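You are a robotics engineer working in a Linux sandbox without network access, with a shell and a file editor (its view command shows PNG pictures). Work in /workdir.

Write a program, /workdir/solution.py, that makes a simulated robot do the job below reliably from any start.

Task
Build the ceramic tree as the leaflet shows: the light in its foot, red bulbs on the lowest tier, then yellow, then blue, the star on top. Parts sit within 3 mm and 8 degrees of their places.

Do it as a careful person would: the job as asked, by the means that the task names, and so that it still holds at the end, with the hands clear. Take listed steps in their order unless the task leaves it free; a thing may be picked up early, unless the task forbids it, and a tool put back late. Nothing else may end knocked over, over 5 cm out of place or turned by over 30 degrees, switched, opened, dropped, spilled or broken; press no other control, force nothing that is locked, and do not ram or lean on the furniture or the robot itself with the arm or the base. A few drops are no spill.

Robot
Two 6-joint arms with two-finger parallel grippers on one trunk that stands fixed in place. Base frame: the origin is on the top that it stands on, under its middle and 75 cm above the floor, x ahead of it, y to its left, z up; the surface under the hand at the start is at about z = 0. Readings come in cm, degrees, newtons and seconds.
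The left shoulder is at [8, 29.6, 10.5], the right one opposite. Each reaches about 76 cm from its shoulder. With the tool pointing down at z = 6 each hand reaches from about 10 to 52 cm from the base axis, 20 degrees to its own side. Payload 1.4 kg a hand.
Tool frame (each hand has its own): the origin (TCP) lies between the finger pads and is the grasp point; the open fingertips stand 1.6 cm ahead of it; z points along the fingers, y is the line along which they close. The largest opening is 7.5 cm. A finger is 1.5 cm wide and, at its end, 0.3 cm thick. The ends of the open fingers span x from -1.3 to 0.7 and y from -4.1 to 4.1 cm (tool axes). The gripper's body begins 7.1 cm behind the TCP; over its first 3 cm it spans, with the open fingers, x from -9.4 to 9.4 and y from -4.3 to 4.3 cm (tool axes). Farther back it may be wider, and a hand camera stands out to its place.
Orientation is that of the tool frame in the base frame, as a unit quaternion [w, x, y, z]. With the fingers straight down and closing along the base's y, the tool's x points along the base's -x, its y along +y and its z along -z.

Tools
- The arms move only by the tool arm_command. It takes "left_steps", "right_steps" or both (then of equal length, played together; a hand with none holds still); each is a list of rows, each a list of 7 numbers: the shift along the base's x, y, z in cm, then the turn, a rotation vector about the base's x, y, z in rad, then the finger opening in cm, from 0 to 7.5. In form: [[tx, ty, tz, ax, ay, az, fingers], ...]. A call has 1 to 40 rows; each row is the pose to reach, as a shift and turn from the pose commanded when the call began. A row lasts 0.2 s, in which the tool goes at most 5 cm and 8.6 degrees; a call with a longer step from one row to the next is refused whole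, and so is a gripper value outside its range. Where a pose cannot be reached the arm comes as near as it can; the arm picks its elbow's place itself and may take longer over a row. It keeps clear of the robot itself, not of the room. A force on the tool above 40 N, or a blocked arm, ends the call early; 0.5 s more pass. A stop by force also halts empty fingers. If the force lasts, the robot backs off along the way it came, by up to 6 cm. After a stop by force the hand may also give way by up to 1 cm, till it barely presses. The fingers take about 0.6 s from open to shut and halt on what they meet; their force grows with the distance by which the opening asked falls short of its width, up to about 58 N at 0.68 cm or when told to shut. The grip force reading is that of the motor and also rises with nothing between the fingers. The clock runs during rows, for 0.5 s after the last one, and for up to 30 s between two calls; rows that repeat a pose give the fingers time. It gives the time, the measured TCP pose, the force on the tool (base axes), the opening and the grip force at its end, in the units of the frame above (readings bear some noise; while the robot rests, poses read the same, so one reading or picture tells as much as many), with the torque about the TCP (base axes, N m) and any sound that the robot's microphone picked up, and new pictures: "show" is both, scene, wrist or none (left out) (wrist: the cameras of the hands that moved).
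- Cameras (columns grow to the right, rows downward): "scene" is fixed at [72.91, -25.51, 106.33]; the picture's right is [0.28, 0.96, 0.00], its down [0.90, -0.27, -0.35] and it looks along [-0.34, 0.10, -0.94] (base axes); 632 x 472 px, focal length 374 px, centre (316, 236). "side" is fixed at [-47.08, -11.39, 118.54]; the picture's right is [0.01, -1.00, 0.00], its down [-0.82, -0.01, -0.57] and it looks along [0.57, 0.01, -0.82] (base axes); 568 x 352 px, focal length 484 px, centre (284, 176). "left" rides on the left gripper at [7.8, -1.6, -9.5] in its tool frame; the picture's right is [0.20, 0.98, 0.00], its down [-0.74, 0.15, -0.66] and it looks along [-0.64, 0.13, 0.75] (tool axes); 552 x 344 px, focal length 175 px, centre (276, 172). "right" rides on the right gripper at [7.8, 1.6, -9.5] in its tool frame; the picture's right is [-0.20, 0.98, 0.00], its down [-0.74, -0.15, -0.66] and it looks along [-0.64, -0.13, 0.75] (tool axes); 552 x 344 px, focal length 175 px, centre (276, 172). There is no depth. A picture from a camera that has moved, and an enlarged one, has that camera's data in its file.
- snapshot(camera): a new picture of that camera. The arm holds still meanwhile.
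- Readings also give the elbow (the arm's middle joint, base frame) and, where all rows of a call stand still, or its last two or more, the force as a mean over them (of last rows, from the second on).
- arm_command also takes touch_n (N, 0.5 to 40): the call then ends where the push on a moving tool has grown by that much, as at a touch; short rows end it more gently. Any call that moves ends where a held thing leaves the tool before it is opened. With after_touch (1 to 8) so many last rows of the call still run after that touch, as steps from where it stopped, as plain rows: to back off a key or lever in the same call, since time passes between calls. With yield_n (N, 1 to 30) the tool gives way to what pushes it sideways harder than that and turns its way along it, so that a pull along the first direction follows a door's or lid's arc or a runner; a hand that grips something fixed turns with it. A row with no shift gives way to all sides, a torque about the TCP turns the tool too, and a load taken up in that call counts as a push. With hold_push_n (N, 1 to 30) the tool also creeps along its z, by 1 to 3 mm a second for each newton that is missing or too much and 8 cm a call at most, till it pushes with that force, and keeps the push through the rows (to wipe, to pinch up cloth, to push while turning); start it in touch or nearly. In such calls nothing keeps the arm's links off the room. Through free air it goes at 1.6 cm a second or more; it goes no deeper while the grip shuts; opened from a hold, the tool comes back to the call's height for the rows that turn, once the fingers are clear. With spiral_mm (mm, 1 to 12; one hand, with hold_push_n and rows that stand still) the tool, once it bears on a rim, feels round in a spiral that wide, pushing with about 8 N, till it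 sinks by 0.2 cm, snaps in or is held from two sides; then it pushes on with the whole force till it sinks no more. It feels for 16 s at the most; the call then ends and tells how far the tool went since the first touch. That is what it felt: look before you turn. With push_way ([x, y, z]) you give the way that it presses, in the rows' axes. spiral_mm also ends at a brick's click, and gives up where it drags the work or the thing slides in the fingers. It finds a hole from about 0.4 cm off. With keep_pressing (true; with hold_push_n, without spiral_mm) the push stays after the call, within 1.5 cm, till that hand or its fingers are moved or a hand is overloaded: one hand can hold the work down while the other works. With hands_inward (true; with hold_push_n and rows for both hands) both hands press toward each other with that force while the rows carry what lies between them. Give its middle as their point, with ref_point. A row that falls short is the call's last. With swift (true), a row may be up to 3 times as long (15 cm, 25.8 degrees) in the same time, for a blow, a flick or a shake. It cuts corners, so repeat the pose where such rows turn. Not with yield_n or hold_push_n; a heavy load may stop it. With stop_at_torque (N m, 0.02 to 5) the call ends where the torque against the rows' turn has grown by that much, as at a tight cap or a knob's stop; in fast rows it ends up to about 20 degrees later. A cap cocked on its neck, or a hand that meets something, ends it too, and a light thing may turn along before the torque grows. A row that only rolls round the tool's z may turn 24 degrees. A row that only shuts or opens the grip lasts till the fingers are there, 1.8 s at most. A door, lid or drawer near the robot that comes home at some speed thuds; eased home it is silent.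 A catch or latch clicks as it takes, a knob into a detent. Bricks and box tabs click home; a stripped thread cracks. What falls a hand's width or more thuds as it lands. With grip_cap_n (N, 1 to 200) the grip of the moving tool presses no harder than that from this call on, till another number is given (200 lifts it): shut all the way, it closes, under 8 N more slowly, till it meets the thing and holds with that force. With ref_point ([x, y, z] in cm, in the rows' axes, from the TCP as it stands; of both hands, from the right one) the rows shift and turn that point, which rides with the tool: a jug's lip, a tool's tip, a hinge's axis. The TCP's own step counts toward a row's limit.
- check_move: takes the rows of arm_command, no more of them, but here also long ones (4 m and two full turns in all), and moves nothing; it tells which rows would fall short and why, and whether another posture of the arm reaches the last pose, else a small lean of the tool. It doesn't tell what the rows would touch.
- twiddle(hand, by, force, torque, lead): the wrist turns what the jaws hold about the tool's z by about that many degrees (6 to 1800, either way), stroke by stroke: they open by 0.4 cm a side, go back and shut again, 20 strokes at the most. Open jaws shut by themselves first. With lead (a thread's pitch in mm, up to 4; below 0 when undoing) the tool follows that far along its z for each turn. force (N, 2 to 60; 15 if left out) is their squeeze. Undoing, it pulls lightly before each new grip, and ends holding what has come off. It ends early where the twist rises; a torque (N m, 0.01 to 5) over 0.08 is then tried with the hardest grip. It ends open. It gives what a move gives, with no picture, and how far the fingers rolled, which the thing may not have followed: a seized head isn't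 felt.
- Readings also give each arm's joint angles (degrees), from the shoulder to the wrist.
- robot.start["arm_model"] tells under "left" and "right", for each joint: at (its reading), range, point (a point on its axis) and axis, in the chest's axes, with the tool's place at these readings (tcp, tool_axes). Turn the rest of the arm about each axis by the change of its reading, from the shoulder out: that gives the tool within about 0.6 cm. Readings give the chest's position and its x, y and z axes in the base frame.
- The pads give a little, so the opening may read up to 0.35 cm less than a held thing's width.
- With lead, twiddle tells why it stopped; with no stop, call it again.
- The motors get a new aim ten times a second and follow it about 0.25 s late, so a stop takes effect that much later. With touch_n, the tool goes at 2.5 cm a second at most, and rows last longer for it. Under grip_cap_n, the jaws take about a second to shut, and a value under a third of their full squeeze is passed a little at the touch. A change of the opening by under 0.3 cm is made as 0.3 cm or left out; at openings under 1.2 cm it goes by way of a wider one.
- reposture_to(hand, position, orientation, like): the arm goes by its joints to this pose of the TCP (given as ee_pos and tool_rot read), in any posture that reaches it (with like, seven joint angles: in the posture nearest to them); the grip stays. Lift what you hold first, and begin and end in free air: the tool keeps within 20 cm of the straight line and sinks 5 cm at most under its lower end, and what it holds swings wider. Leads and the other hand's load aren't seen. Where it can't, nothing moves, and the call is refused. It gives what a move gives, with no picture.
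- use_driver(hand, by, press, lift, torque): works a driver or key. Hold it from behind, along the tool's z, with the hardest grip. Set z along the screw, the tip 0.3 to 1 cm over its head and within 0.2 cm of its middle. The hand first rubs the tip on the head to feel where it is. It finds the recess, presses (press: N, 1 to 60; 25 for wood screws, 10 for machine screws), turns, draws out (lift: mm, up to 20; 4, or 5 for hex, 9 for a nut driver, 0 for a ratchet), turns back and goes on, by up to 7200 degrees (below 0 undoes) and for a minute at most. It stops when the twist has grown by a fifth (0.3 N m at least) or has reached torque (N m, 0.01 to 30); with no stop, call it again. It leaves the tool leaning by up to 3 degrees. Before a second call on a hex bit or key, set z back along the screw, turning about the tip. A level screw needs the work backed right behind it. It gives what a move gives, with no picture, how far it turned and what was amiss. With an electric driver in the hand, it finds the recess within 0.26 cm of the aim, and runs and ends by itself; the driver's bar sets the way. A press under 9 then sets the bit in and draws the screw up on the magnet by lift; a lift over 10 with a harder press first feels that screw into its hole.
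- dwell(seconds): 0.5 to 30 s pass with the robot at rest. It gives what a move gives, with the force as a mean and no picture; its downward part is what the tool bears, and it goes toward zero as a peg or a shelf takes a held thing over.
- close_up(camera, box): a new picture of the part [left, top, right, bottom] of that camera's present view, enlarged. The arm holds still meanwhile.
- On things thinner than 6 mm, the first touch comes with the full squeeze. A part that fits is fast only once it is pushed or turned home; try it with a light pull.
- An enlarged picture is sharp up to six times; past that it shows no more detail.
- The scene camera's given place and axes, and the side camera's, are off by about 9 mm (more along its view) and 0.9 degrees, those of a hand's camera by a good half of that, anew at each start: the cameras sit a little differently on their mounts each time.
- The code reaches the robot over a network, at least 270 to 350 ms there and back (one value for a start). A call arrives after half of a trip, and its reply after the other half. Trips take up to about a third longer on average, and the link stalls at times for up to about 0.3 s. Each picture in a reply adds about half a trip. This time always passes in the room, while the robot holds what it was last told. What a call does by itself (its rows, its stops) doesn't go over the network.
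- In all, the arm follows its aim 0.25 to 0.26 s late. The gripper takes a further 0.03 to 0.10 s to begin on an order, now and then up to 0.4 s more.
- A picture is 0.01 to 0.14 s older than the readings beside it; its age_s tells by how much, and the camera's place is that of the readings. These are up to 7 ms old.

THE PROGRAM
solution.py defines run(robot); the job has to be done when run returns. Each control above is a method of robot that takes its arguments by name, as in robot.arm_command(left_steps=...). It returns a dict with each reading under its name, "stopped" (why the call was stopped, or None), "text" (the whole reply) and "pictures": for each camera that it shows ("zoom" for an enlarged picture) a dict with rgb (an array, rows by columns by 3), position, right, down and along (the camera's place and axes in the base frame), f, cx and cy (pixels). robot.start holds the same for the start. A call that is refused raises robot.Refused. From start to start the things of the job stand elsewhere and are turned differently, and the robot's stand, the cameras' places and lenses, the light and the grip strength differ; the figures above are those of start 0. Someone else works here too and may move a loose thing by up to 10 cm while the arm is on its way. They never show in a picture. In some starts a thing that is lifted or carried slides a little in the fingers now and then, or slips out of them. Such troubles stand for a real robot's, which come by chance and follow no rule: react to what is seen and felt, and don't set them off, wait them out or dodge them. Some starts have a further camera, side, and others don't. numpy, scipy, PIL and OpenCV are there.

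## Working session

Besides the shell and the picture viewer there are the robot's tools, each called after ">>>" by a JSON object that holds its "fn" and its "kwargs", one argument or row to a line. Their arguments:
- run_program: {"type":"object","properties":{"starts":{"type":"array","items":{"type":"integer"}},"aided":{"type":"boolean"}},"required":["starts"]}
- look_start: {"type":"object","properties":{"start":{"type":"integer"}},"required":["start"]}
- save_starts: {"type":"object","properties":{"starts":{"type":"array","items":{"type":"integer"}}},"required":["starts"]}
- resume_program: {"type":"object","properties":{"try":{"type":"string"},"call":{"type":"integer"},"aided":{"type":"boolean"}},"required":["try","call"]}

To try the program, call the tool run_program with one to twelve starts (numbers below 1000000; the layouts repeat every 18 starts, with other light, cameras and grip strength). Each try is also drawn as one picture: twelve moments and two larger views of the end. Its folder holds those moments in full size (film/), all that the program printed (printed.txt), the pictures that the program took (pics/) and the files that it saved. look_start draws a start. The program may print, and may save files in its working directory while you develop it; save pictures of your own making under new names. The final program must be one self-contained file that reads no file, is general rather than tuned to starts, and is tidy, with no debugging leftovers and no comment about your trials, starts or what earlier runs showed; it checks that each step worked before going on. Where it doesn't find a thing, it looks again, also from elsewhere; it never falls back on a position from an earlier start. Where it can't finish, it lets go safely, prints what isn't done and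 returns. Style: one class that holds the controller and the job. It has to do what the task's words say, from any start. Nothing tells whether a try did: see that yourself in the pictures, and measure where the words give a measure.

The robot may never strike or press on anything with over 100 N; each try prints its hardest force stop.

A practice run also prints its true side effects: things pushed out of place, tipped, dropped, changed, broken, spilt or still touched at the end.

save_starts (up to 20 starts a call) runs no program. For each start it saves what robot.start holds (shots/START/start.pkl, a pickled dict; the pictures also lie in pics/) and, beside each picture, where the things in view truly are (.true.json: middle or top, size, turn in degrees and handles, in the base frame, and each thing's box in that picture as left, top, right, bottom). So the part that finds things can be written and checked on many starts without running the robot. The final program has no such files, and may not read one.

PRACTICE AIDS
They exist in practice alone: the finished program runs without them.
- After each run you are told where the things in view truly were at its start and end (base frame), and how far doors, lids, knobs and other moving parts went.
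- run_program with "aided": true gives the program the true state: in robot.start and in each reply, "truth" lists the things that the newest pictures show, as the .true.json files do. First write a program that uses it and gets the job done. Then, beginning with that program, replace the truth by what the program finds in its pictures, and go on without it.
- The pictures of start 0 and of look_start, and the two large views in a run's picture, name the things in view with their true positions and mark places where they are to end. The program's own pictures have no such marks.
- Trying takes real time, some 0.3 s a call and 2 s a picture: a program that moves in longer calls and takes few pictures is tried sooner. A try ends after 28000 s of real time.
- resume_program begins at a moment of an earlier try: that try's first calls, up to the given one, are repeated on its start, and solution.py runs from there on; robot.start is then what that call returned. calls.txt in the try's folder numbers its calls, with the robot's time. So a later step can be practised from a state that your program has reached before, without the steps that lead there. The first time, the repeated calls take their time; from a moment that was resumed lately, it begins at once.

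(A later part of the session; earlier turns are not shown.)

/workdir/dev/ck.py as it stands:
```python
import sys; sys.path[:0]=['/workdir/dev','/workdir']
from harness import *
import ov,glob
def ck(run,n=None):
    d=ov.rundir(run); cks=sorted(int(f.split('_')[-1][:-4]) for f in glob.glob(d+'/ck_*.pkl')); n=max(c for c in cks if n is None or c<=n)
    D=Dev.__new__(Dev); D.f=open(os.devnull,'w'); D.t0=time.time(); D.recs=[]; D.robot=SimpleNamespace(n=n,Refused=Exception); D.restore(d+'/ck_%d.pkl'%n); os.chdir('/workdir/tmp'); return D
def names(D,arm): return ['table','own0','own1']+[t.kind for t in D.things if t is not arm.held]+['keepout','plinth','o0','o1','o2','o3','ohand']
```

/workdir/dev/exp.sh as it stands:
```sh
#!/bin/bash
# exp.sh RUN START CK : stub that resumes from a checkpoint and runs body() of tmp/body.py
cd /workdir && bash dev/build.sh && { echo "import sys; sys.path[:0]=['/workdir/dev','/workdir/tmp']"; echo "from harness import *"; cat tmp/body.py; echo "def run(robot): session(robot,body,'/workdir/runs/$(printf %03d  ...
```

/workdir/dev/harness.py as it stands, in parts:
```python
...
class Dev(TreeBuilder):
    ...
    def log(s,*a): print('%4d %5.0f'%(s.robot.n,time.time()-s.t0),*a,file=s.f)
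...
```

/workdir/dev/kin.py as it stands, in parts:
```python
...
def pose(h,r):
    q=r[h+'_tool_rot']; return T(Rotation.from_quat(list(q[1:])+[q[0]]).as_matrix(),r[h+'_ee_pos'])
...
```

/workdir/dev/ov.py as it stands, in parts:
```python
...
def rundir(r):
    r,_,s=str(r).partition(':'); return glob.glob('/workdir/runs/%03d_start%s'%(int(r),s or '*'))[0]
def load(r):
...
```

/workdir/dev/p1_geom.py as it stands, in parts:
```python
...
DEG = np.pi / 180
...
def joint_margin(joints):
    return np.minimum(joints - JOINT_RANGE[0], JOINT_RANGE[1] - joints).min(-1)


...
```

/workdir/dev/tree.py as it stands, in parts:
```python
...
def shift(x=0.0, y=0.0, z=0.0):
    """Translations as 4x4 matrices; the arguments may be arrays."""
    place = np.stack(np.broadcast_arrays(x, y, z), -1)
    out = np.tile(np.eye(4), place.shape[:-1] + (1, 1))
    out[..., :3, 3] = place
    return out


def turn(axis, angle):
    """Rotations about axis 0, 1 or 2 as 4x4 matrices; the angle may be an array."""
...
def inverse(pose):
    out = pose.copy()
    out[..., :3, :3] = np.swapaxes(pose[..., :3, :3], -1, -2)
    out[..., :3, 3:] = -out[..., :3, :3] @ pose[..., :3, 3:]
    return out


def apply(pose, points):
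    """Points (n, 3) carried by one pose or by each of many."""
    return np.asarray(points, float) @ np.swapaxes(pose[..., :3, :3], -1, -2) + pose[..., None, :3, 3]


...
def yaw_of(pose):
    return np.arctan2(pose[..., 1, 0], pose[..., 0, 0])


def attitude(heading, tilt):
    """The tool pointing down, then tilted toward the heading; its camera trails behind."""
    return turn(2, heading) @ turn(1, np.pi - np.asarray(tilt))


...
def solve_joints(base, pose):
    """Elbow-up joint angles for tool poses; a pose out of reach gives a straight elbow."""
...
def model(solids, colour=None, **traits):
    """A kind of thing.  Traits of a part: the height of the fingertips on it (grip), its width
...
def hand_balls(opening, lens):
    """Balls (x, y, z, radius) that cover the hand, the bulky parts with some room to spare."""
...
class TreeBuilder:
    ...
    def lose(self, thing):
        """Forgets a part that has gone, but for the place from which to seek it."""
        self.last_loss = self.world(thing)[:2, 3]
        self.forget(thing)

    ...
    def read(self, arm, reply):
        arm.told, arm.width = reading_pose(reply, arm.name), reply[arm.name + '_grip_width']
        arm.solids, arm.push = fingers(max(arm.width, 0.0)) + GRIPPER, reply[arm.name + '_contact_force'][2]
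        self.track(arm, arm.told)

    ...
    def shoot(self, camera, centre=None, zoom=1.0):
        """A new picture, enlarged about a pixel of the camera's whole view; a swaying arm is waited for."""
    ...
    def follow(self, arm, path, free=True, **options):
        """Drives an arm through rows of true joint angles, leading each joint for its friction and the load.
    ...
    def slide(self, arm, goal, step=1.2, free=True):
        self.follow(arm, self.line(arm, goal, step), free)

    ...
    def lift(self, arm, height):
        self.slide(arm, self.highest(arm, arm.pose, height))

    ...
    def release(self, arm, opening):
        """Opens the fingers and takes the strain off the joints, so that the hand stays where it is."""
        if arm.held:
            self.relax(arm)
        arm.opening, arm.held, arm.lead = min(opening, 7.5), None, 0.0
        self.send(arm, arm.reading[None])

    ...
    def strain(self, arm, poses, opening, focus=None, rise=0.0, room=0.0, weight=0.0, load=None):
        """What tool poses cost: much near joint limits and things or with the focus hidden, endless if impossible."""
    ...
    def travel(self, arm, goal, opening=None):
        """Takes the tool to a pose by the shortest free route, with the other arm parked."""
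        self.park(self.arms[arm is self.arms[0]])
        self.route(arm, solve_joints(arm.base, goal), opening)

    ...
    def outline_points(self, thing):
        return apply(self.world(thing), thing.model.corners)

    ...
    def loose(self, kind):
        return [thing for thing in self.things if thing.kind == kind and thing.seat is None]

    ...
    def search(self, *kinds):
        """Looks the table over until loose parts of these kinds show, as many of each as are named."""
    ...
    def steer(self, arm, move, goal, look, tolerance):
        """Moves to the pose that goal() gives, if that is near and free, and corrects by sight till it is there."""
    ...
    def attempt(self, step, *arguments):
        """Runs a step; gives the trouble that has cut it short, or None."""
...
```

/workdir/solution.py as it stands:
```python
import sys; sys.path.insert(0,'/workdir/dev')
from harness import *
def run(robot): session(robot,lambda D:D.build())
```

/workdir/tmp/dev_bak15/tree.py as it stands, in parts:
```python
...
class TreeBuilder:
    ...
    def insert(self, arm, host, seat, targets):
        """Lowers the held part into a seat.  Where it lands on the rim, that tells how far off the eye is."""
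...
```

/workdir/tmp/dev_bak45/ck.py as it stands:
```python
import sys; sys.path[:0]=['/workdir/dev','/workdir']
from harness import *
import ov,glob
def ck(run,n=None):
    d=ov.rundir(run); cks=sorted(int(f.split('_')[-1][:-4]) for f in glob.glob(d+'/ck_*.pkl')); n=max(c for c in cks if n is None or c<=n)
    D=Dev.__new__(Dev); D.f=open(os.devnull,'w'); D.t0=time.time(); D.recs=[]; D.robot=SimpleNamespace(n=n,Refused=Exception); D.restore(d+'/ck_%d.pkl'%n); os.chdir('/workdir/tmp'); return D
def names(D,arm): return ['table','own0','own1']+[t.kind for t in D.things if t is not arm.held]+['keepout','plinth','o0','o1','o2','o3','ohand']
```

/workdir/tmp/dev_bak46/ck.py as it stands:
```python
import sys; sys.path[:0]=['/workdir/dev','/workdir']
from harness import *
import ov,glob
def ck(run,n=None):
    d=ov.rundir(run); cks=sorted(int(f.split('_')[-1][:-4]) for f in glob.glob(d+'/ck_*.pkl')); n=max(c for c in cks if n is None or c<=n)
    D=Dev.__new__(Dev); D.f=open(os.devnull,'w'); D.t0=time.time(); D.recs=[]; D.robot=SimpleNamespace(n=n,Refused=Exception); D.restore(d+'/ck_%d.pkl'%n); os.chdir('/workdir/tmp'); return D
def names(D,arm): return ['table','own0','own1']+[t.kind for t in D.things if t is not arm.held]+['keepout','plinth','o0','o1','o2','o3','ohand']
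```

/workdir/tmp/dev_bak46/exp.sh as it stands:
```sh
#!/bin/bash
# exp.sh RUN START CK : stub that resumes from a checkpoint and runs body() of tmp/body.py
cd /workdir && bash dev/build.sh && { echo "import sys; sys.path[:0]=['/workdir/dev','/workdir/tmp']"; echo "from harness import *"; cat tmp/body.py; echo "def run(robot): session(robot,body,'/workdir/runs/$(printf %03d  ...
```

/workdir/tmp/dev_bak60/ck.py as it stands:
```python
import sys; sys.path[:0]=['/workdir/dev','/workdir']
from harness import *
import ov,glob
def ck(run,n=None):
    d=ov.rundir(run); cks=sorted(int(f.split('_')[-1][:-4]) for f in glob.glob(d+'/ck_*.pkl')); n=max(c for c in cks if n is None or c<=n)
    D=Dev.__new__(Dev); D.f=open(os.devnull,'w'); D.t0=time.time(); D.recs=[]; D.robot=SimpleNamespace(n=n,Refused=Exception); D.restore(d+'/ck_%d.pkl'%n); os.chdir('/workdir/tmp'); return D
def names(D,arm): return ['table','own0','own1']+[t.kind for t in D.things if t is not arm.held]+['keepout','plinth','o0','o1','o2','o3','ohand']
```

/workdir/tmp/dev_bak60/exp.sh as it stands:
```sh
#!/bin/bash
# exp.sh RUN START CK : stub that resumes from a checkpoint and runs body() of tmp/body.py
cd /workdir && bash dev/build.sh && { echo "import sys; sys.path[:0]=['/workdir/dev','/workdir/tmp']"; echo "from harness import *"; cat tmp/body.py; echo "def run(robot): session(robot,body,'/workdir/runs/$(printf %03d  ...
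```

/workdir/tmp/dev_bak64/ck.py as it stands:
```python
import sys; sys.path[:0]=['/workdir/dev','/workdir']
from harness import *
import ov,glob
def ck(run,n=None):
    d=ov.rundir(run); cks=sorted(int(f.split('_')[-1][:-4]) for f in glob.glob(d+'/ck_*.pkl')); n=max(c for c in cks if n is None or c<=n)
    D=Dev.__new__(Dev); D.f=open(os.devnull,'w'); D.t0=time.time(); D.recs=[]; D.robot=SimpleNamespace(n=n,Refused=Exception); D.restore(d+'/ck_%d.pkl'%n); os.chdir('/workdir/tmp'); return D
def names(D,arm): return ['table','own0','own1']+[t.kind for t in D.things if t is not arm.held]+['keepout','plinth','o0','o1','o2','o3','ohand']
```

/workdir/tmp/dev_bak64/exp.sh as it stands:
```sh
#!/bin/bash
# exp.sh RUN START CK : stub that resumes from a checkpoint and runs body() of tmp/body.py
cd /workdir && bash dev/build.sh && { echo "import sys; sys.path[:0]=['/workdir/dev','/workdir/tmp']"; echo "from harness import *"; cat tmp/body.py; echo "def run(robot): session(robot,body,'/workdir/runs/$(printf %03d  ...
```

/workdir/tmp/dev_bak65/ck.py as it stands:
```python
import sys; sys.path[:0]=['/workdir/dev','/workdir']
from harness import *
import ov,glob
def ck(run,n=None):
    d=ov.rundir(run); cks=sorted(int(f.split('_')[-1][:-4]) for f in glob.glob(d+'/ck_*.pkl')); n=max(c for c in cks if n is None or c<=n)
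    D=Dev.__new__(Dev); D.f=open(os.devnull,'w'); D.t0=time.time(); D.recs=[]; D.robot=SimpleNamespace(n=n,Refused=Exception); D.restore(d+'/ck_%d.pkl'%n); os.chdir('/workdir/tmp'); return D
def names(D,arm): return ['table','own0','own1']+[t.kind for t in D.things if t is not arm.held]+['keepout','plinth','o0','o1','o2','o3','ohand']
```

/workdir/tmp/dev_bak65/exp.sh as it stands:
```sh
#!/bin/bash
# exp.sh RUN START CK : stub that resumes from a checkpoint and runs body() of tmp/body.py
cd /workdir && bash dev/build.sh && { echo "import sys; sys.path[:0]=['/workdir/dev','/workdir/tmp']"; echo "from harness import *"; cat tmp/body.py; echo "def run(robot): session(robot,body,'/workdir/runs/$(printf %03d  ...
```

```bash
cd /workdir; for d in runs/060_start149 runs/064_start167 runs/064_start150 runs/065_start168; do echo == $d; grep -E -B3 -A3 "^ *[0-9]+ +[0-9]+ +tug " $d/dbg.txt | grep -E "tug|grip|slide" | cut -c1-120; done | head -90
cat > tmp/t1.py <<'E'
import sys; sys.path.insert(0,'/workdir/dev')
from ck import *
for run,ns in (('65:185',(317,332,346,360,376,390,400,414,428)),):
    R=ov.load(run); D=ck(run,326); arm=D.arms[0]
    for n in ns:
        r=R[n]; eye=r['eye']; rd,err,w=r['arms'][0]
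        T=eye@inverse(arm.camera.pose)
        tips=np.array([(x,s*w/2,z) for z,f,b,_ in FINGER[:2] for x in (f,b) for s in (-1,1)])
        print(n,'cam z %.2f'%eye[2,3],'tool',T[:3,3],'tipz',apply(T,tips)[:,2].min().round(2),'axes z',T[2,:3], 'mount',apply(T,hand_balls(w,arm.camera.pose[:3,3])[-4:,:3])[:,2]-[1.6,1.2,1.2,1.2])
E
OMP_NUM_THREADS=1 python3 tmp/t1.py
```

```text
== runs/060_start149
 114   208   slide [-0.04  0.23 -0.26] miss [-0.07  0.04 -0.22] F [-1. -1.  0.] w 0.0
 116   210   tug [ 2.23  0.37 -0.3 ] miss [ 0.13  0.04 -0.02] F [-5. -1.  0.] w 0.0
 117   211   grip -> 0.0 25.3
 118   214   slide [-0.84 -8.17  0.  ] miss [0.2  1.94 0.47] F [2. 2. 1.] w 0.0
 131   248   slide [-0.14  0.11 -0.38] miss [ 0.   -0.02 -0.09] F [-2. -0.  0.] w 2.41
 133   251   tug [ 2.18  0.24 -1.61] miss [0.1  0.22 0.95] F [-6. -1.  2.] w 2.41
 134   253   grip -> 1.65 28.1
 136   264   slide [-11.73  -1.91   0.48] miss [ 0.43 -0.1  -0.1 ] F [4. 1. 1.] w 1.43
 286   590   slide [ 1.85 -0.46 -2.09] miss [ 0.04 -0.11  0.3 ] F [-4.  1.  1.] w 0.0
 288   594   tug [ 2.03 -0.64 -0.78] miss [-0.05  0.02  0.21] F [-4.  0.  0.] w 0.0
 289   595   grip -> 0.0 0.0
 290   598   slide [-2.93 -4.74 -0.  ] miss [ 0.32  1.36 -0.19] F [4. 1. 0.] w 0.0
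 301   628   slide [ 1.71 -0.46 -2.52] miss [ 0.04 -0.07 -0.01] F [-5.  1. -0.] w 2.41
 303   633   tug [ 2.03 -0.43 -1.69] miss [0.32 0.   1.17] F [-4.  1.  0.] w 2.41
 304   635   grip -> 1.7 26.2
 305   643 MISHAP slide RuntimeError the left arm was stopped: stopped in row 19 (left hand): the held thing left the to
 316   673   slide [ 1.83 -0.39 -2.18] miss [0.12 0.04 0.23] F [-3.  1. -1.] w 2.41
 318   678   tug [ 2.04 -0.64 -1.9 ] miss [ 0.25 -0.24  1.3 ] F [-4.  1.  2.] w 2.41
 319   680   grip -> 1.7 25.9
 321   695   slide [-10.91   2.92   0.48] miss [ 0.46 -0.33  0.08] F [ 3. -0.  0.] w 1.42
== runs/064_start167
 113   237   slide [ 0.03 -0.23 -0.62] miss [0.06 0.07 0.14] F [ 1. -0.  1.] w 0.0
 115   240   tug [ 2.09  0.29 -0.56] miss [0.05 0.08 0.18] F [-4. -2. -1.] w 0.0
 116   241   grip -> 0.0 40.2
 117   246   slide [-0.91 -8.14 -0.  ] miss [ 0.    1.87 -0.19] F [0. 2. 2.] w 0.0
 133   289   slide [-0.19  0.18 -0.61] miss [0.1  0.17 0.19] F [-1. -1.  2.] w 2.4
 135   294   tug [ 2.08  0.19 -1.89] miss [0.06 0.08 1.06] F [-5. -0.  1.] w 2.4
 136   295   grip -> 1.91 25.9
 138   308   slide [-10.93  -1.82   0.48] miss [0.84 0.14 0.54] F [ 3. -0.  0.] w 1.47
 152   348   slide [ 1.76  0.44 -2.47] miss [0.   0.16 0.01] F [-3. -2.  0.] w 2.36
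 154   353   tug [ 2.21  0.29 -1.75] miss [-0.21  0.08  1.17] F [-5. -1.  2.] w 2.36
 155   355   grip -> 1.74 25.8
 156   362   slide [-4.9  -1.    0.48] miss [ 1.03 -0.39  0.13] F [ 4. -0.  0.] w 1.5
 413   984   slide [ 1.66 -0.48 -2.6 ] miss [-0.   -0.04 -0.14] F [-2.  1.  1.] w 0.0
 415   987   tug [ 2.07 -0.58 -0.34] miss [ 0.11 -0.09  0.05] F [-6.  1.  0.] w 0.0
 416   988   grip -> 0.0 42.1
 417   992   slide [-2.94 -4.72 -0.  ] miss [ 0.71  1.3  -0.05] F [4. 1. 0.] w 0.0
 437  1029   slide [0.16 0.13 0.52] miss [ 0.05  0.1  -0.23] F [ 0. -0. -0.] w 2.4
 439  1034   tug [ 2.07 -0.65 -1.46] miss [0.13 0.01 1.24] F [-5.  2. -0.] w 2.4
 440  1037   grip -> 0.0 42.4
 442  1041   slide [0. 0. 4.] miss [ 0.11 -0.02  0.88] F [-4.  0. -1.] w 2.4
 452  1062   slide [ 1.85 -0.5  -2.  ] miss [-0.16  0.06  0.12] F [-3.  2.  0.] w 2.4
 454  1067   tug [ 2.22 -0.68 -1.86] miss [ 0.43 -0.17  1.21] F [-3.  2.  2.] w 2.4
 455  1070   grip -> 1.65 26.6
 457  1082   slide [-9.21  2.62  0.48] miss [ 0.56 -0.16  0.1 ] F [ 4. -1.  0.] w 1.48
 477  1124   slide [ 0.18 -0.05  0.49] miss [-0.17 -0.06 -0.4 ] F [ 2.  0. -1.] w 2.39
 479  1128   tug [ 2.3  -0.5  -1.25] miss [ 0.41 -0.09  1.35] F [-4.  1.  1.] w 2.39
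 480  1131   grip -> 1.69 26.3
 481  1139   slide [-7.72  2.14  0.48] miss [ 0.81 -0.09  0.53] F [ 3. -1. -0.] w 1.43
== runs/064_start150
 132   280   slide [-0.07 -0.05 -0.5 ] miss [-0.04 -0.24 -0.32] F [-2. -1. -0.] w 0.0
 134   284   tug [ 2.18  0.76 -0.29] miss [-0.01 -0.02  0.68] F [-4. -1.  0.] w 0.0
 135   285   grip -> 0.0 0.1
 136   289   slide [-4.52  6.83  0.  ] miss [-0.09 -0.02 -0.71] F [ 0.  1. -0.] w 0.0
 151   320   slide [-0.13 -0.04 -0.42] miss [ 0.07  0.1  -0.3 ] F [1. 1. 0.] w 0.0
 153   323   tug [ 2.01  0.56 -0.23] miss [-0.06  0.02  0.18] F [-5. -2.  0.] w 0.0
 154   324   grip -> 0.0 0.1
 155   328   slide [-3.36  4.85 -0.  ] miss [ 0.63 -1.38 -0.2 ] F [ 3. -2.  0.] w 0.0
 166   359   slide [ 2.09  0.57 -1.5 ] miss [ 0.14 -0.06  0.19] F [-5. -2. -0.] w 2.41
 168   364   tug [ 1.9   0.65 -1.9 ] miss [0.35 0.03 1.16] F [-5. -1.  1.] w 2.41
 169   366   grip -> 1.88 26.9
 171   379   slide [-13.61  -4.53   0.48] miss [ 0.38  0.01 -0.04] F [4. 1. 1.] w 1.51
== runs/065_start168
 118   300   slide [ 1.57  0.49 -2.62] miss [-0.03  0.16  0.06] F [-4. -1.  0.] w 0.0
 120   303   tug [ 2.11  0.48 -0.51] miss [ 0.09 -0.2   0.23] F [-3. -0. -0.] w 0.0
 121   304   grip -> 0.0 0.0
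 122   309   slide [-4.51  6.81 -0.  ] miss [ 0.91 -1.86 -0.15] F [ 2. -2.  2.] w 0.0
 135   342   slide [ 1.92  0.64 -1.42] miss [ 0.17 -0.14  0.01] F [-4. -2. -0.] w 2.4
 137   347   tug [ 1.94  0.76 -1.66] miss [0.42 0.23 1.25] F [-4. -1.  1.] w 2.4
 138   350   grip -> 1.87 25.1
 140   361   slide [-12.01  -3.83   0.48] miss [ 0.26 -0.   -0.14] F [2. 1. 1.] w 1.52
317 cam z 2.56 tool [74.18 17.77  2.01] tipz 0.92 axes z [-0.7  -0.54 -0.47] mount [1.19 5.44 4.02 2.6 ]
332 cam z 2.29 tool [72.88 13.49  2.42] tipz 0.76 axes z [-0.77 -0.44 -0.47] mount [0.85 5.68 4.04 2.41]
346 cam z 2.41 tool [73.11 12.5   2.68] tipz 1.03 axes z [-0.77 -0.45 -0.45] mount [0.93 5.79 4.15 2.5 ]
360 cam z 2.29 tool [73.55 11.8   2.52] tipz 0.87 axes z [-0.77 -0.45 -0.46] mount [0.82 5.67 4.03 2.39]
376 cam z 2.36 tool [73.96 10.94  2.49] tipz 0.79 axes z [-0.72 -0.55 -0.41] mount [0.85 5.24 3.78 2.31]
390 cam z 2.54 tool [74.15  9.88  2.67] tipz 0.97 axes z [-0.72 -0.56 -0.41] mount [1.02 5.39 3.94 2.49]
400 cam z 2.45 tool [74.03  9.88  2.53] tipz 0.83 axes z [-0.72 -0.56 -0.41] mount [0.94 5.31 3.86 2.4 ]
414 cam z 2.56 tool [74.21  8.77  2.47] tipz 0.75 axes z [-0.66 -0.66 -0.37] mount [1.02 4.81 3.58 2.35]
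428 cam z 2.83 tool [74.72  7.58  2.73] tipz 1.02 axes z [-0.66 -0.66 -0.37] mount [1.29 5.08 3.85 2.62]
```

```bash
cd /workdir; cat > tmp/t1.py <<'E'
import sys,re; sys.path.insert(0,'/workdir/dev')
from ck import *
for run in ('60:149','61:149','62:149','64:167','64:150','65:168','65:185','46:131','46:113','46:114','46:132','49:113','50:113'):
    try: R=ov.load(run); D=ck(run)
    except Exception as e: print(run,'x',e); continue
    L=open(ov.rundir(run)+'/dbg.txt').read().split('\n')
    for i,l in enumerate(L):
        m=re.match(r' *(\d+) +\d+ +tug \[(.*?)\] miss \[(.*?)\] F \[(.*?)\] w (\S+)',l)
        if not m or float(m[5])<1: continue
        n=max(k for k in R if k<int(m[1])); r=R[n]; eye=r['eye']; a=int(r['cam']=='right'); arm=D.arms[a]; w=float(m[5])
        d=np.array(m[2].split(),float)+np.array(m[3].split(),float)
        T=eye@inverse(arm.camera.pose)
        tips=np.array([(x,s*w/2,z) for z,f,b,_ in FINGER[:2] for x in (f,b) for s in (-1,1)])
        g=re.search(r'grip -> (\S+)',L[i+1])
        print(run,n,r['cam'],'cam z %.2f tip z %.2f'%(eye[2,3],apply(T,tips)[:,2].min()),'sank %.2f'%d[2],'-> cam %.2f tip %.2f'%(eye[2,3]+d[2],apply(T,tips)[:,2].min()+d[2]),'axes z',T[2,:3],'grip',g and g[1],'F',m[4])
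E
OMP_NUM_THREADS=1 python3 tmp/t1.py
```

```text
60:149 132 right cam z 2.18 tip z 0.73 sank -0.66 -> cam 1.52 tip 0.07 axes z [-0.8   0.1  -0.59] grip 1.65 F -6. -1.  2.
60:149 302 left cam z 2.54 tip z 0.81 sank -0.52 -> cam 2.02 tip 0.29 axes z [-0.7  -0.54 -0.46] grip 1.7 F -4.  1.  0.
60:149 317 left cam z 2.83 tip z 1.05 sank -0.60 -> cam 2.23 tip 0.45 axes z [-0.74  0.21 -0.63] grip 1.7 F -4.  1.  2.
61:149 155 right cam z 3.51 tip z 1.03 sank -0.94 -> cam 2.57 tip 0.09 axes z [-0.74  0.31 -0.59] grip 1.82 F -2. -0.  1.
64:167 134 right cam z 2.68 tip z 1.00 sank -0.83 -> cam 1.85 tip 0.17 axes z [-0.73  0.31 -0.61] grip 1.91 F -5. -0.  1.
64:167 153 right cam z 5.60 tip z 0.86 sank -0.58 -> cam 5.02 tip 0.28 axes z [-0.56  0.23 -0.79] grip 1.74 F -5. -1.  2.
64:167 438 left cam z 2.58 tip z 0.59 sank -0.22 -> cam 2.36 tip 0.37 axes z [-0.68 -0.53 -0.51] grip 0.0 F -5.  2. -0.
64:167 453 left cam z 2.38 tip z 0.97 sank -0.65 -> cam 1.73 tip 0.32 axes z [-0.7  -0.54 -0.46] grip 1.65 F -3.  2.  2.
64:167 478 left cam z 2.94 tip z 0.38 sank 0.10 -> cam 3.04 tip 0.48 axes z [-0.71 -0.29 -0.64] grip 1.69 F -4.  1.  1.
64:150 167 right cam z 2.36 tip z 1.02 sank -0.74 -> cam 1.62 tip 0.28 axes z [-0.73  0.42 -0.55] grip 1.88 F -5. -1.  1.
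65:168 136 right cam z 2.37 tip z 0.81 sank -0.41 -> cam 1.96 tip 0.40 axes z [-0.74  0.43 -0.53] grip 1.87 F -4. -1.  1.
65:185 140 right cam z 3.28 tip z 0.50 sank -0.31 -> cam 2.97 tip 0.19 axes z [-0.73  0.3  -0.62] grip 1.76 F -4. -1.  1.
65:185 332 left cam z 2.29 tip z 0.76 sank -0.06 -> cam 2.23 tip 0.70 axes z [-0.77 -0.44 -0.47] grip 0.0 F -4.  1.  3.
65:185 346 left cam z 2.41 tip z 1.02 sank -0.29 -> cam 2.12 tip 0.73 axes z [-0.77 -0.45 -0.46] grip 0.08 F -6.  2.  1.
65:185 360 left cam z 2.29 tip z 0.86 sank -0.08 -> cam 2.21 tip 0.78 axes z [-0.77 -0.45 -0.46] grip 0.0 F -8.  2.  3.
65:185 376 left cam z 2.36 tip z 0.79 sank -0.28 -> cam 2.08 tip 0.51 axes z [-0.72 -0.55 -0.41] grip 0.0 F -4.  1.  3.
65:185 400 left cam z 2.45 tip z 0.83 sank -0.40 -> cam 2.05 tip 0.43 axes z [-0.72 -0.56 -0.42] grip 0.11 F -4.  2.  2.
65:185 414 left cam z 2.56 tip z 0.75 sank -0.44 -> cam 2.12 tip 0.31 axes z [-0.66 -0.66 -0.37] grip 0.0 F -1.  1.  1.
65:185 428 left cam z 2.83 tip z 1.02 sank -0.69 -> cam 2.14 tip 0.33 axes z [-0.66 -0.66 -0.37] grip 0.27 F -4.  1.  2.
46:113 154 right cam z 2.01 tip z 1.53 sank -1.04 -> cam 0.97 tip 0.49 axes z [-0.82  0.1  -0.57] grip 1.59 F -5. -1.  0.
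46:113 413 left cam z 1.87 tip z 0.99 sank -0.24 -> cam 1.63 tip 0.75 axes z [-0.77 -0.44 -0.46] grip 0.11 F -4.  1.  2.
46:113 428 left cam z 2.09 tip z 1.28 sank -0.47 -> cam 1.62 tip 0.81 axes z [-0.77 -0.45 -0.45] grip 0.08 F -5.  2.  1.
46:113 443 left cam z 1.90 tip z 0.94 sank -0.07 -> cam 1.83 tip 0.87 axes z [-0.77 -0.45 -0.46] grip 0.0 F -5.  2.  1.
46:113 462 left cam z 2.24 tip z 0.85 sank -0.52 -> cam 1.72 tip 0.33 axes z [-0.66 -0.66 -0.36] grip 0.0 F -1.  2.  1.
46:113 499 left cam z 1.83 tip z 0.31 sank 0.12 -> cam 1.95 tip 0.43 axes z [-0.66 -0.66 -0.37] grip 0.0 F -3.  2.  1.
46:113 514 left cam z 2.41 tip z 0.93 sank -0.55 -> cam 1.86 tip 0.38 axes z [-0.66 -0.66 -0.37] grip 0.0 F -3.  0.  1.
46:114 143 right cam z 1.44 tip z 0.82 sank 0.34 -> cam 1.78 tip 1.16 axes z [-0.76 -0.31 -0.56] grip None F -5. -1. -0.
46:114 163 right cam z 1.42 tip z 0.93 sank 0.62 -> cam 2.04 tip 1.55 axes z [-0.77 -0.32 -0.56] grip 1.84 F -6. -1.  3.
46:132 138 right cam z 1.43 tip z 0.92 sank -0.18 -> cam 1.25 tip 0.74 axes z [-0.75 -0.32 -0.57] grip 1.73 F -5. -1. -1.
46:132 154 right cam z 4.91 tip z 1.41 sank -0.97 -> cam 3.94 tip 0.44 axes z [-0.66  0.09 -0.75] grip 1.6 F -5. -2.  1.
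49:113 x max() iterable argument is empty
50:113 x max() iterable argument is empty
```

```bash
cd /workdir; grep -n "def attitude" -A8 dev/p1_geom.py; grep -n "HANDY_REACH\|^LEG\|^JOINT_LAG\|^MOST_GIVE\|^TILTS\|^SKEWS" dev/p*.py | head; grep -n "def give" -A14 dev/p1_geom.py; grep -n "def look(" -A32 dev/p*.py | cut -d- -f3- | cut -c1-130
```

```text
81:def attitude(heading, tilt):
82-    """The tool pointing down, then tilted toward the heading; its camera trails behind."""
83-    return turn(2, heading) @ turn(1, np.pi - np.asarray(tilt))
84-
85-
86-# ---------------------------------------------------------------- arm kinematics
87-
88-UPPER_ARM, FOREARM, FOREARM_RISE, WRIST = 26.4, 24.5, 6.0, 7.4
89-SHOULDER, FLANGE = (2.0, 0.0, 10.5), (16.63, 0.0, -4.4)
dev/p1_geom.py:92:JOINT_LAG = np.array([0.2, 0.38, 0.46, 0.32, 0.27, 0.26]) * DEG
dev/p3_filter.py:6:LEG = 6.0
dev/p3_filter.py:7:HANDY_REACH = 62.0
dev/p3_filter.py:10:TILTS = np.arange(-135, 136, 7.5) * DEG
dev/p3_filter.py:11:SKEWS = np.array([0, -20, 20, -40, 40]) * DEG
dev/p7_plan.py:138:        if tier.parent or not tier.kind.endswith('tier') or reaches.min() < HANDY_REACH + 2:
dev/p7_plan.py:144:        opening, point, stroke = 2.4, socket, -max(reaches.min() - HANDY_REACH, 5) * away
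134:def give(base, joints, weight):
135-    """The angles by which the joints' commands have to lead for the arm to bear a weight in newtons."""
136-    frames = links(base, joints)
137-    levers = [sign * np.cross(frames[..., k, :3, axis], frames[..., 6, :3, 3] - frames[..., k, :3, 3])[..., 2]
138-              for k, (axis, sign) in enumerate(JOINT_AXES)]
139-    return weight * np.stack(levers, -1) / STIFFNESS
140-
141-
142-def joint_margin(joints):
143-    return np.minimum(joints - JOINT_RANGE[0], JOINT_RANGE[1] - joints).min(-1)
144-
145-
146-def spaced(base, path, step, angle):
147-    """Joint angles along a path such that the tool goes at most step cm and that angle between two.
148-
dev/p4_vision.py:319:    def look(self, arm, targets, points=None, margin=1.0):
        """Studies a picture of the hand's camera, enlarged to hold some points (or the whole view)."""
        camera, centre, zoom = arm.camera, None, 1.0
        if points is not None:
            local = apply(inverse(self.world(camera)), points)
            pixels = project(camera.picture, local)
            room = margin * camera.picture['f'] / np.maximum(local[:, 2:], 3)
            low, high = (pixels - room).min(0), (pixels + room).max(0)
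            centre, zoom = (low + high) / 2, min(4.0, *(camera.picture['rgb'].shape[1::-1] / (high - low)))
        return self.study(self.shoot(camera, centre, zoom), targets)

dev/p8_hands.py:34:        def look():
            return self.look(arm, [thing], self.outline_points(thing), 1.2)

        def over(height):
            return self.highest(arm, grasp(part, self.world(thing) @ frame, tilt), height)

        for attempt in range(3):
            frame, opening = self.handle(arm, thing, tilt)
            if attempt and length(twist_of(inverse(arm.pose) @ over(6)) * (8, 8, 8, 1, 1, 1)) < 2.5:
                break
            self.travel(arm, over(6), opening)
            if not self.look(arm, [thing]) and not look():
                self.lose(thing)
                self.look(arm, [])
                raise RuntimeError(f'the {thing.kind} is not where it was')
        clear = self.top_of(thing)[2] - over(6)[2, 3] + 7.4
        self.steer(arm, self.slide, lambda: over(clear), look, 0.3)
        self.steer(arm, self.alight, lambda: over(0.0), look, 0.13)
        self.grip(arm, part.force)
        if not -0.5 < arm.width - part.width < 0.2 + 0.1 * part.width:
            self.release(arm, opening)
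            raise RuntimeError(f'the fingers have missed the {thing.kind}')
        self.nudge(thing, twist_of(frame))
        self.take_over(arm, thing)
        thing.tilt = tilt
        self.lift(arm, 6)
        look()

    def tug(self, leg):
        """Swivels or pulls a far tier by a socket of its rim."""
        arm, tier = leg.arm, leg.thing
        for _ in range(2):
            self.travel(arm, shift(*3 * Z - 4 * leg.away) @ tier.pose @ leg.hold, leg.opening)

dev/p8_hands.py:182:        def look():
            return self.look(arm, self.work(thing, host), self.work_points(thing, host, seat), 1.2) or host is None

        def height():
            return self.world(thing)[2, 3] - (self.world(host) @ seat)[2, 3]

        def hover():
            return shift(*Z * (depth + 0.45) - error) @ self.world(host) @ seat @ inverse(thing.pose)

        self.steer(arm, self.alight if host else self.slide, hover, look, 0.07 if host else 0.5)
        self.probe(thing, host, seat, 'aligned')
        unloaded = arm.push
        self.slide(arm, shift(z=-height() - (0.2 if host else 0.5)) @ arm.pose, 0.3, free=False)
        if 0.3 < height() < depth - 0.55 and not thing.model.pegged:
            self.slide(arm, shift(z=-height() - 0.5) @ arm.pose, 0.3, free=False)
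        self.probe(thing, host, seat, 'down')
        return height(), arm.push - unloaded

    def confirm(self, arm, thing, seat):
        """Sees that a part just let go of sits where it should, from a better place if that is in doubt."""
        def offset():
            return twist_of(inverse(thing.pose) @ seat)

        def sits():
            return length(offset()[:2]) < 7 * DEG and length(offset()[3:]) < (0.4 if thing.parent else 1.0)

        seen = self.look(arm, [thing], self.outline_points(thing), 2)
        if not (seen and sits()) and not self.inspect(thing) and not seen:
            self.lose(thing)
            raise RuntimeError(f'the {thing.kind} has not stayed in its place')
        self.probe(thing, thing.parent, seat, 'released')
        if not sits():
            raise RuntimeError(f'the {thing.kind} does not sit right')
```

```bash
cd /workdir; cat > tmp/body.py <<'E'
def drag(D,kind,press,pull):
    tier=D.loose(kind)[0]
    reaches=D.reaches(tier.pose[:2,3]); arm=D.arms[reaches.argmin()]
    heading=np.arctan2(*(tier.pose-arm.base)[1::-1,3]); away=turn(2,heading)[:3,0]
    socket=min(tier.model.sockets@tier.pose[:3,:3].T,key=lambda s:s@away)
    swings,tilts,rolls=np.mgrid[-22.5:23:7.5,31:76:1.5,-60:61:7.5].reshape(3,-1)*DEG
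    holds=attitude(heading+swings,tilts)@turn(2,rolls)@shift(-FINGER[0,1],0,-FINGER[0,0])
    holds=shift(z=SOCKET_TOP+0.28*abs(holds[:,2,1]))@holds
    poses=shift(*tier.pose[:3,3]+socket)@holds
    cost=D.strain(arm,poses,0.0,room=-0.4)+2*rolls**2
    cost[(poses@arm.camera.pose)[:,2,3]<2.8]=np.inf
    k=cost.argmin(); hold=inverse(tier.pose)@poses[k]
    D.log('DRAG',tier.pose[:3,3],'yaw %.1f'%(yaw_of(tier.pose)/DEG),cost[k],swings[k]/DEG,tilts[k]/DEG,rolls[k]/DEG,'socket',socket)
    D.travel(arm,shift(*3*Z-4*away)@tier.pose@hold,0.0); D.look(arm,[tier])
    look=lambda:D.look(arm,[tier],D.outline_points(tier),1.2) or True
    D.steer(arm,D.slide,lambda:shift(z=0.8)@tier.pose@hold,look,0.15)
    start=shift(z=-press)@tier.pose@hold
    D.slide(arm,start,0.5,False); p0=tier.pose.copy()
    D.shoot(arm.camera)
    D.follow(arm,solve_joints(arm.base,shift(*np.outer(away,np.linspace(0,-pull,9)))@start),False)
    D.shoot(arm.camera)
    D.release(arm,0.0); D.lift(arm,4); D.lose(tier); D.look(arm,[])
    if not D.loose(kind): D.search(kind)
    t=D.loose(kind)[0]; D.log('MOVED',t.pose[:3,3]-p0[:3,3],'yaw %.1f'%(yaw_of(t.pose)/DEG))
def body(D):
    for press,pull in ((2.5,4),(4,4),(1.5,4)):
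        D.attempt(drag,D,'medium tier',press,pull)
E
bash dev/exp.sh 65 185 308; cat solution.py | tail -3
```

```text
    for press,pull in ((2.5,4),(4,4),(1.5,4)):
        D.attempt(drag,D,'medium tier',press,pull)
def run(robot): session(robot,body,'/workdir/runs/065_start185/ck_308.pkl')
```

>>> {"fn": "resume_program", "kwargs": {
  "try": "065_start185",
  "call": 308
}}

```text
start 185: the program ran to its end; ended at 619 s after 53 calls; force stops 0; side effects: none; picture: runs/066_start185/film.png
truly, at the start (base frame, cm): tree foot middle [58.1, 7.3, 2.8], turned 82.0 degrees; battery light middle [42.7, -18.7, 1.3], turned 138.0 degrees; large tree tier middle [79.3, -15.6, 3.0], turned 14.0 degrees; red peg bulb middle [32.8, -13.8, 1.9], turned -128.0 degrees; red peg bulb middle [21.4, -7.9, 1.9], turned -111.0 degrees; red peg bulb middle [30.2, -9.0, 1.9], turned 7.0 degrees; red peg bulb middle [42.6, 9.6, 1.9], turned 137.0 degrees; medium tree tier middle [80.2, 11.1, 2.8], turned 131.0 degrees; yellow peg bulb middle [32.6, 11.5, 1.9], turned -29.0 degrees; yellow peg bulb middle [49.5, -14.4, 1.9], turned 44.0 degrees; yellow peg bulb middle [53.0, -3.2, 1.9], turned 25.0 degrees; yellow peg bulb middle [47.0, -3.3, 1.9], turned -171.0 degrees; small tree tier middle [24.9, 22.0, 2.6], turned -92.0 degrees; blue peg bulb middle [56.7, 17.7, 1.9], turned -151.0 degrees; blue peg bulb middle [58.1, -15.0, 1.9], turned -67.0 degrees; blue peg bulb middle [14.1, 4.4, 1.9], turned -134.0 degrees
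truly, at the end (base frame, cm): tree foot middle [32.5, -23.8, 2.8], turned 0.0 degrees; battery light middle [32.5, -23.7, 5.7], turned 138.0 degrees; large tree tier middle [32.5, -23.8, 7.0], turned 0.0 degrees; red peg bulb middle [27.4, -28.8, 6.6], turned -175.0 degrees; red peg bulb middle [37.6, -28.9, 6.6], turned 175.0 degrees; red peg bulb middle [37.5, -18.8, 6.6], turned 20.0 degrees; red peg bulb middle [27.5, -18.7, 6.6], turned 48.0 degrees; medium tree tier middle [80.0, 11.3, 2.8], turned 133.0 degrees; yellow peg bulb middle [32.6, 11.5, 1.9], turned -29.0 degrees; yellow peg bulb middle [49.5, -14.4, 1.9], turned 44.0 degrees; yellow peg bulb middle [53.0, -3.2, 1.9], turned 25.0 degrees; yellow peg bulb middle [47.0, -3.3, 1.9], turned -171.0 degrees; small tree tier middle [24.9, 22.0, 2.6], turned -92.0 degrees; blue peg bulb middle [56.7, 17.7, 1.9], turned -151.0 degrees; blue peg bulb middle [58.1, -15.0, 1.9], turned -67.0 degrees; blue peg bulb middle [14.1, 4.4, 1.9], turned -134.0 degrees
```

```bash
cd /workdir; cut -c1-170 runs/066_start185/dbg.txt | grep -v "route\|SEARCH" | head -56
```

```text
 308     0 DRAG [80.07 10.95 -0.  ] yaw 40.5 3.714178130037533 14.999999999999998 62.50000000000001 -29.999999999999996 socket [-3.76  4.4  -0.  ]
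 311    11   pic left f174 medium:0.83/1 0.1s
 312    14   slide [ 3.83 -1.07 -2.91] miss [ 0.04 -0.02  0.1 ] F [-4.  2.  0.] w 0.0
 313    15   pic left f331 medium:0.78/3 0.1s
 314    20   slide [-0.13 -0.03 -3.44] miss [ 0.81 -0.19  2.22] F [0. 1. 3.] w 0.0
 316    26   drag [-4.67  1.17 -2.23] miss [ 1.42 -0.14  2.35] F [ 4. -1.  3.] w 0.0
 318    29   release -> 0.0 [0.07 0.02 0.21]
 319    31   slide [0. 0. 4.] miss [-0.06 -0.02 -1.31] F [-0. -1. -1.] w 0.0
 320    33   pic left f174  0.0s
 321    34   pic left f174  0.0s
 323    42   pic scene f940 !large:0.58/2 small:0.90/0 tip:0.90/0 star:0.71/3 yellow:0.90/0 yellow:1.00/0 yellow:0.91/0 blue:0.82/0 blue:0.92/0 board:1.00/1 medium:0.94/0
 323    42 MOVED [-0.19  0.08  0.  ] yaw 41.7
 323    42 DRAG [79.83 11.03 -0.  ] yaw 41.7 3.616532141968916 14.999999999999998 62.50000000000001 -29.999999999999996 socket [-3.86  4.32 -0.  ]
 325    50   pic left f174 medium:0.84/0 0.1s
 326    53   slide [ 3.89 -1.15 -2.97] miss [-0.01 -0.33  0.2 ] F [-2.  0.  0.] w 0.0
 327    54   pic left f344 medium:0.74/0 0.1s
 328    56   slide [ 0.01  0.34 -0.17] miss [0.16 0.05 0.2 ] F [ 0. -0.  1.] w 0.0
 329    57   pic left f326 !medium:0.61/6 medium:0.73/1 0.1s
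 330    59   slide [-0.05  0.31 -0.14] miss [-0.29 -0.17 -0.73] F [ 2. -0.  1.] w 0.0
 331    61   pic left f364 medium:0.72/0 0.1s
 332    63   slide [0.29 0.19 0.8 ] miss [0.3  0.05 0.68] F [-2. -0. -1.] w 0.0
 333    64   pic left f313 medium:0.84/0 0.1s
 334    66   slide [-0.28 -0.03 -0.67] miss [-0.07  0.14 -0.43] F [2. 0. 0.] w 0.0
 335    67   pic left f345 medium:0.73/0 0.1s
 336    69   slide [ 0.09 -0.17  0.5 ] miss [-0.12 -0.06 -0.2 ] F [-3.  1.  1.] w 0.0
 337    70   pic left f345 medium:0.73/14 0.1s
 338    75   slide [ 0.04 -0.25 -4.63] miss [ 0.88 -0.26  3.6 ] F [-0.  4.  6.] w 0.0
 340    80   drag [-4.75  1.26 -3.62] miss [ 1.98 -0.02  4.34] F [ 4. -1.  5.] w 0.0
 342    83   release -> 0.0 [0.06 0.05 0.18]
 343    85   slide [0. 0. 4.] miss [-0.07 -0.02 -0.94] F [-1. -1. -1.] w 0.0
 344    86   pic left f174  0.0s
 345    87   pic left f174  0.0s
 347    96   pic scene f940 !large:0.58/2 small:0.87/0 tip:0.88/0 !star:0.50/3 yellow:0.90/0 yellow:1.00/0 yellow:0.91/0 blue:0.82/0 blue:0.92/0 board:1.00/1 medium:0.94/
 347    96 MOVED [ 0.06 -0.37 -0.  ] yaw 41.4
 347    96 DRAG [79.9  10.98 -0.  ] yaw 41.4 3.6424239468843913 14.999999999999998 62.50000000000001 -29.999999999999996 socket [-3.83  4.34  0.  ]
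 349   103   pic left f174 medium:0.82/0 0.1s
 350   106   slide [ 3.93 -1.15 -2.82] miss [ 0.01 -0.05  0.03] F [-6.  2. -1.] w 0.0
 351   107   pic left f337 medium:0.73/0 0.1s
 352   110   slide [-0.05  0.11 -2.37] miss [0.41 0.1  1.43] F [-1.  1.  2.] w 0.0
 354   117   drag [-4.28  0.91 -1.42] miss [ 0.79 -0.05  1.01] F [4. 0. 1.] w 0.0
 356   119   release -> 0.0 [-0.02 -0.05 -0.03]
 357   121   slide [0. 0. 4.] miss [-0.06  0.06 -1.19] F [ 1. -0. -1.] w 0.0
 358   122   pic left f174  0.0s
 359   123   pic left f174  0.0s
 361   130   pic scene f940 !large:0.61/2 small:0.88/0 tip:0.90/0 !star:0.59/3 yellow:0.90/0 yellow:1.00/0 yellow:0.91/0 blue:0.82/0 blue:0.92/0 board:1.00/1 medium:0.93/
 361   130 MOVED [-0.16  0.19 -0.  ] yaw 42.5
 361   130     leaflet [52.31 23.67  0.02] yaw 89 tilt 0.2 seen 0 sd [1.17 0.47 0.58]
 361   130     small tier [24.44 22.13  0.01] yaw -3 tilt 0.0 seen 16 sd [0.33 0.26 0.11]
 361   130     tip [39.85 14.98  0.01] yaw 0 tilt 0.0 seen 27 sd [0.38 0.22 0.13]
 361   130     foot [ 32.01 -23.86  -0.  ] yaw 0 tilt 0.1 seen 48 sd [0.58 0.1  0.11]
 361   130     star [24.92  2.94  0.74] yaw 78 tilt 2.7 seen 6 sd [0.86 0.13 0.17]
 361   130     yellow bulb [52.65 -3.33 -0.  ] yaw 0 tilt 0.3 seen 16 sd [0.1  0.15 0.18]
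 361   130     yellow bulb [32.16 11.51 -0.01] yaw 0 tilt 0.3 seen 15 sd [0.1  0.21 0.11]
 361   130     yellow bulb [46.58 -3.4  -0.01] yaw -0 tilt 0.3 seen 21 sd [0.1  0.14 0.15]
 361   130     blue bulb [56.35 17.7   0.01] yaw -0 tilt 0.4 seen 29 sd [0.1  0.24 0.19]
 361   130     board [24.72  3.06  0.05] yaw -0 tilt 0.1 seen 27 sd [0.32 0.17 0.11]
```

```bash
cd /workdir; cat > tmp/t2.py <<'E'
import sys,re; sys.path.insert(0,'/workdir/dev')
from ck import *
G=[];E=[]
for d in sorted(glob.glob('/workdir/runs/06[045]_start*')):
    run=d.split('/')[-1].replace('_start',':')
    try: D=ck(run)
    except Exception as e: continue
    G.append([a.camera.given[:3,3] for a in D.arms]); E.append([a.camera.pose[:3,3] for a in D.arms])
    if run in('065:185','064:167','060:149'): print(run,G[-1],E[-1])
print(np.mean(G,0),np.std(G,0),np.mean(E,0),np.std(E,0),sep='\n')
E
OMP_NUM_THREADS=1 python3 tmp/t2.py; grep -n "hand_balls\|camera.pose\[:3, 3\]" dev/p*.py | cut -c1-150
```

```text
060:149 [array([ 7.79, -1.63, -9.49]), array([ 7.78,  1.62, -9.5 ])] [array([  7.99,  -1.59, -10.23]), array([ 7.54,  2.  , -9.84])]
064:167 [array([ 7.78, -1.62, -9.51]), array([ 7.78,  1.61, -9.49])] [array([ 7.3 , -1.44, -8.81]), array([ 8.41,  1.49, -9.43])]
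065:185 [array([ 7.79, -1.61, -9.49]), array([ 7.79,  1.62, -9.5 ])] [array([  7.68,  -2.  , -10.43]), array([  7.61,   1.38, -10.13])]
[[ 7.79 -1.61 -9.48]
 [ 7.79  1.62 -9.48]]
[[0.03 0.01 0.04]
 [0.05 0.01 0.05]]
[[ 7.9  -1.58 -9.87]
 [ 7.88  1.58 -9.66]]
[[0.53 0.31 0.55]
 [0.46 0.27 0.44]]
dev/p2_things.py:237:def hand_balls(opening, lens):
dev/p5_motion.py:98:        balls = hand_balls(opening, arm.camera.pose[:3, 3])
dev/p5_motion.py:117:        lenses = apply(poses, [arm.camera.pose[:3, 3]])[..., 0, :]
dev/p5_motion.py:187:        ahead = camera.pose[:3, 3] + np.outer(distances, ray / length(ray))
```

```bash
cd /workdir; grep -n "JOINT_RANGE =" -A2 dev/p1_geom.py; grep -n "def solve_joints" -A28 dev/p1_geom.py; cat > tmp/t3.py <<'E'
import sys,re; sys.path.insert(0,'/workdir/dev')
from ck import *
D=ck('65:185',326); tier=D.loose('medium tier')[0]; arm=D.arms[0]
print(tier.pose[:3,3],yaw_of(tier.pose)/DEG, D.reaches(tier.pose[:2,3]))
heading=np.arctan2(*(tier.pose-arm.base)[1::-1,3]); away=turn(2,heading)[:3,0]
socket=min(tier.model.sockets@tier.pose[:3,:3].T,key=lambda s:s@away); print(socket,socket@away)
ball=arm.camera.given[:3,3]+(1.25,0,-2.4)
for past in (0.45,0.2):
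  for roll in (0,-15,-22.5,-30,-37.5,-45,-52):
    sw,ti=np.mgrid[-30:31:2.5,40:75:0.5].reshape(2,-1)*DEG
    holds=attitude(heading+sw,ti)@turn(2,roll*DEG)@shift(-FINGER[0,1],0,-FINGER[0,0])
    holds=shift(z=0.15+0.9*abs(holds[:,2,1]))@holds
    poses=shift(*tier.pose[:3,3]+socket+past*away)@holds
    j=solve_joints(arm.base,poses); m=joint_margin(j-arm.errors[:6])
    h=apply(poses,[ball])[:,0,2]-1.6
    ok=m>1.5*DEG; k=np.where(ok,h,-9).argmax()
    print(past,roll,'best housing z %.2f swing %.1f tilt %.1f'%(h[k],sw[k]/DEG,ti[k]/DEG),'yz %.2f'%poses[k,2,1],'fingers heading %.0f'%((np.arctan2(poses[k,1,1],poses[k,0,1])-heading)/DEG-90),j[k]/DEG)
E
OMP_NUM_THREADS=1 python3 tmp/t3.py
```

```text
90:JOINT_RANGE = np.array([[-145, -60, 27, -88, -88, -118], [145, 118, 160, 88, 88, 118]]) * DEG
91-JOINT_AXES = ((2, 1), (1, 1), (1, 1), (1, 1), (2, -1), (0, 1))
92-JOINT_LAG = np.array([0.2, 0.38, 0.46, 0.32, 0.27, 0.26]) * DEG
112:def solve_joints(base, pose):
113-    """Elbow-up joint angles for tool poses; a pose out of reach gives a straight elbow."""
114-    flange = inverse(base) @ pose @ turn(1, -np.pi / 2) @ inverse(shift(*FLANGE))
115-    centre = flange[..., :3, 3]
116-    swing = np.arctan2(centre[..., 1], centre[..., 0])
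117-    local = turn(2, -swing) @ flange
118-    side = -np.arcsin(np.clip(local[..., 1, 0], -1, 1))
119-    pitch = np.arctan2(-local[..., 2, 0], local[..., 0, 0])
120-    rest = turn(2, side) @ turn(1, -pitch) @ local
121-    out = length(centre[..., :2]) - WRIST * np.cos(pitch) - SHOULDER[0]
122-    up = centre[..., 2] + WRIST * np.sin(pitch) - SHOULDER[2]
123-    span, lower = np.hypot(out, up), np.hypot(FOREARM, FOREARM_RISE)
124-
125-    def corner(a, b, opposite):
126-        return np.arccos(np.clip((a * a + b * b - opposite * opposite) / (2 * a * b), -1, 1))
127-
128-    shoulder = np.arctan2(out, up) - corner(UPPER_ARM, span, lower)
129-    elbow = np.pi - corner(UPPER_ARM, lower, span) + np.arctan2(FOREARM_RISE, FOREARM)
130-    wrist = wrap(pitch - shoulder - elbow + np.pi / 2)
131-    return np.stack([swing, shoulder, elbow, wrist, side, np.arctan2(rest[..., 2, 1], rest[..., 1, 1])], -1)
132-
133-
134-def give(base, joints, weight):
135-    """The angles by which the joints' commands have to lead for the arm to bear a weight in newtons."""
136-    frames = links(base, joints)
137-    levers = [sign * np.cross(frames[..., k, :3, axis], frames[..., 6, :3, 3] - frames[..., k, :3, 3])[..., 2]
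138-              for k, (axis, sign) in enumerate(JOINT_AXES)]
139-    return weight * np.stack(levers, -1) / STIFFNESS
140-
[80.02  9.24 -0.  ] 56.81145961003793 [76.92 83.05]
[-4.85  3.17 -0.  ] -5.525112199791333
0.45 0 best housing z -2.10 swing -2.5 tilt 60.0 yz 0.00 fingers heading -2 [-13.51  75.67  28.04  16.97   4.26   2.19]
0.45 -15 best housing z -1.16 swing 5.0 tilt 59.5 yz -0.22 fingers heading 13 [-13.85  75.4   28.08  17.66  -2.51 -16.76]
0.45 -22.5 best housing z -0.46 swing 7.5 tilt 59.0 yz -0.33 fingers heading 20 [-13.78  75.13  28.44  18.16  -4.58 -25.54]
0.45 -30 best housing z 0.32 swing 5.0 tilt 58.5 yz -0.43 fingers heading 22 [-12.65  75.22  28.28  18.62  -1.47 -31.17]
0.45 -37.5 best housing z 1.31 swing 7.5 tilt 57.5 yz -0.51 fingers heading 30 [-12.66  75.06  28.38  19.75  -3.56 -40.04]
0.45 -45 best housing z 2.47 swing 15.0 tilt 56.0 yz -0.59 fingers heading 44 [-13.84  75.01  27.86  22.46 -10.65 -52.59]
0.45 -52 best housing z 3.49 swing 12.5 tilt 55.0 yz -0.65 fingers heading 49 [-12.88  74.86  28.28  22.87  -7.71 -57.73]
0.2 0 best housing z -1.96 swing -5.0 tilt 59.5 yz 0.00 fingers heading -5 [-12.97  75.43  28.11  17.77   6.85   3.79]
0.2 -15 best housing z -1.03 swing 2.5 tilt 59.0 yz -0.22 fingers heading 10 [-13.3   74.91  28.71  17.98   0.12 -15.21]
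0.2 -22.5 best housing z -0.34 swing 2.5 tilt 58.5 yz -0.33 fingers heading 15 [-12.68  75.28  27.8   19.02   0.64 -22.38]
0.2 -30 best housing z 0.57 swing 7.5 tilt 57.5 yz -0.42 fingers heading 25 [-13.17  75.07  27.81  20.33  -3.99 -32.83]
0.2 -37.5 best housing z 1.55 swing 10.0 tilt 56.5 yz -0.51 fingers heading 33 [-13.18  74.96  27.8   21.58  -6.02 -41.79]
0.2 -45 best housing z 2.59 swing 10.0 tilt 55.5 yz -0.58 fingers heading 40 [-12.69  74.87  27.92  22.53  -5.55 -49.11]
0.2 -52 best housing z 3.60 swing 10.0 tilt 54.5 yz -0.64 fingers heading 47 [-12.29  74.72  28.25  23.33  -5.16 -55.97]
```

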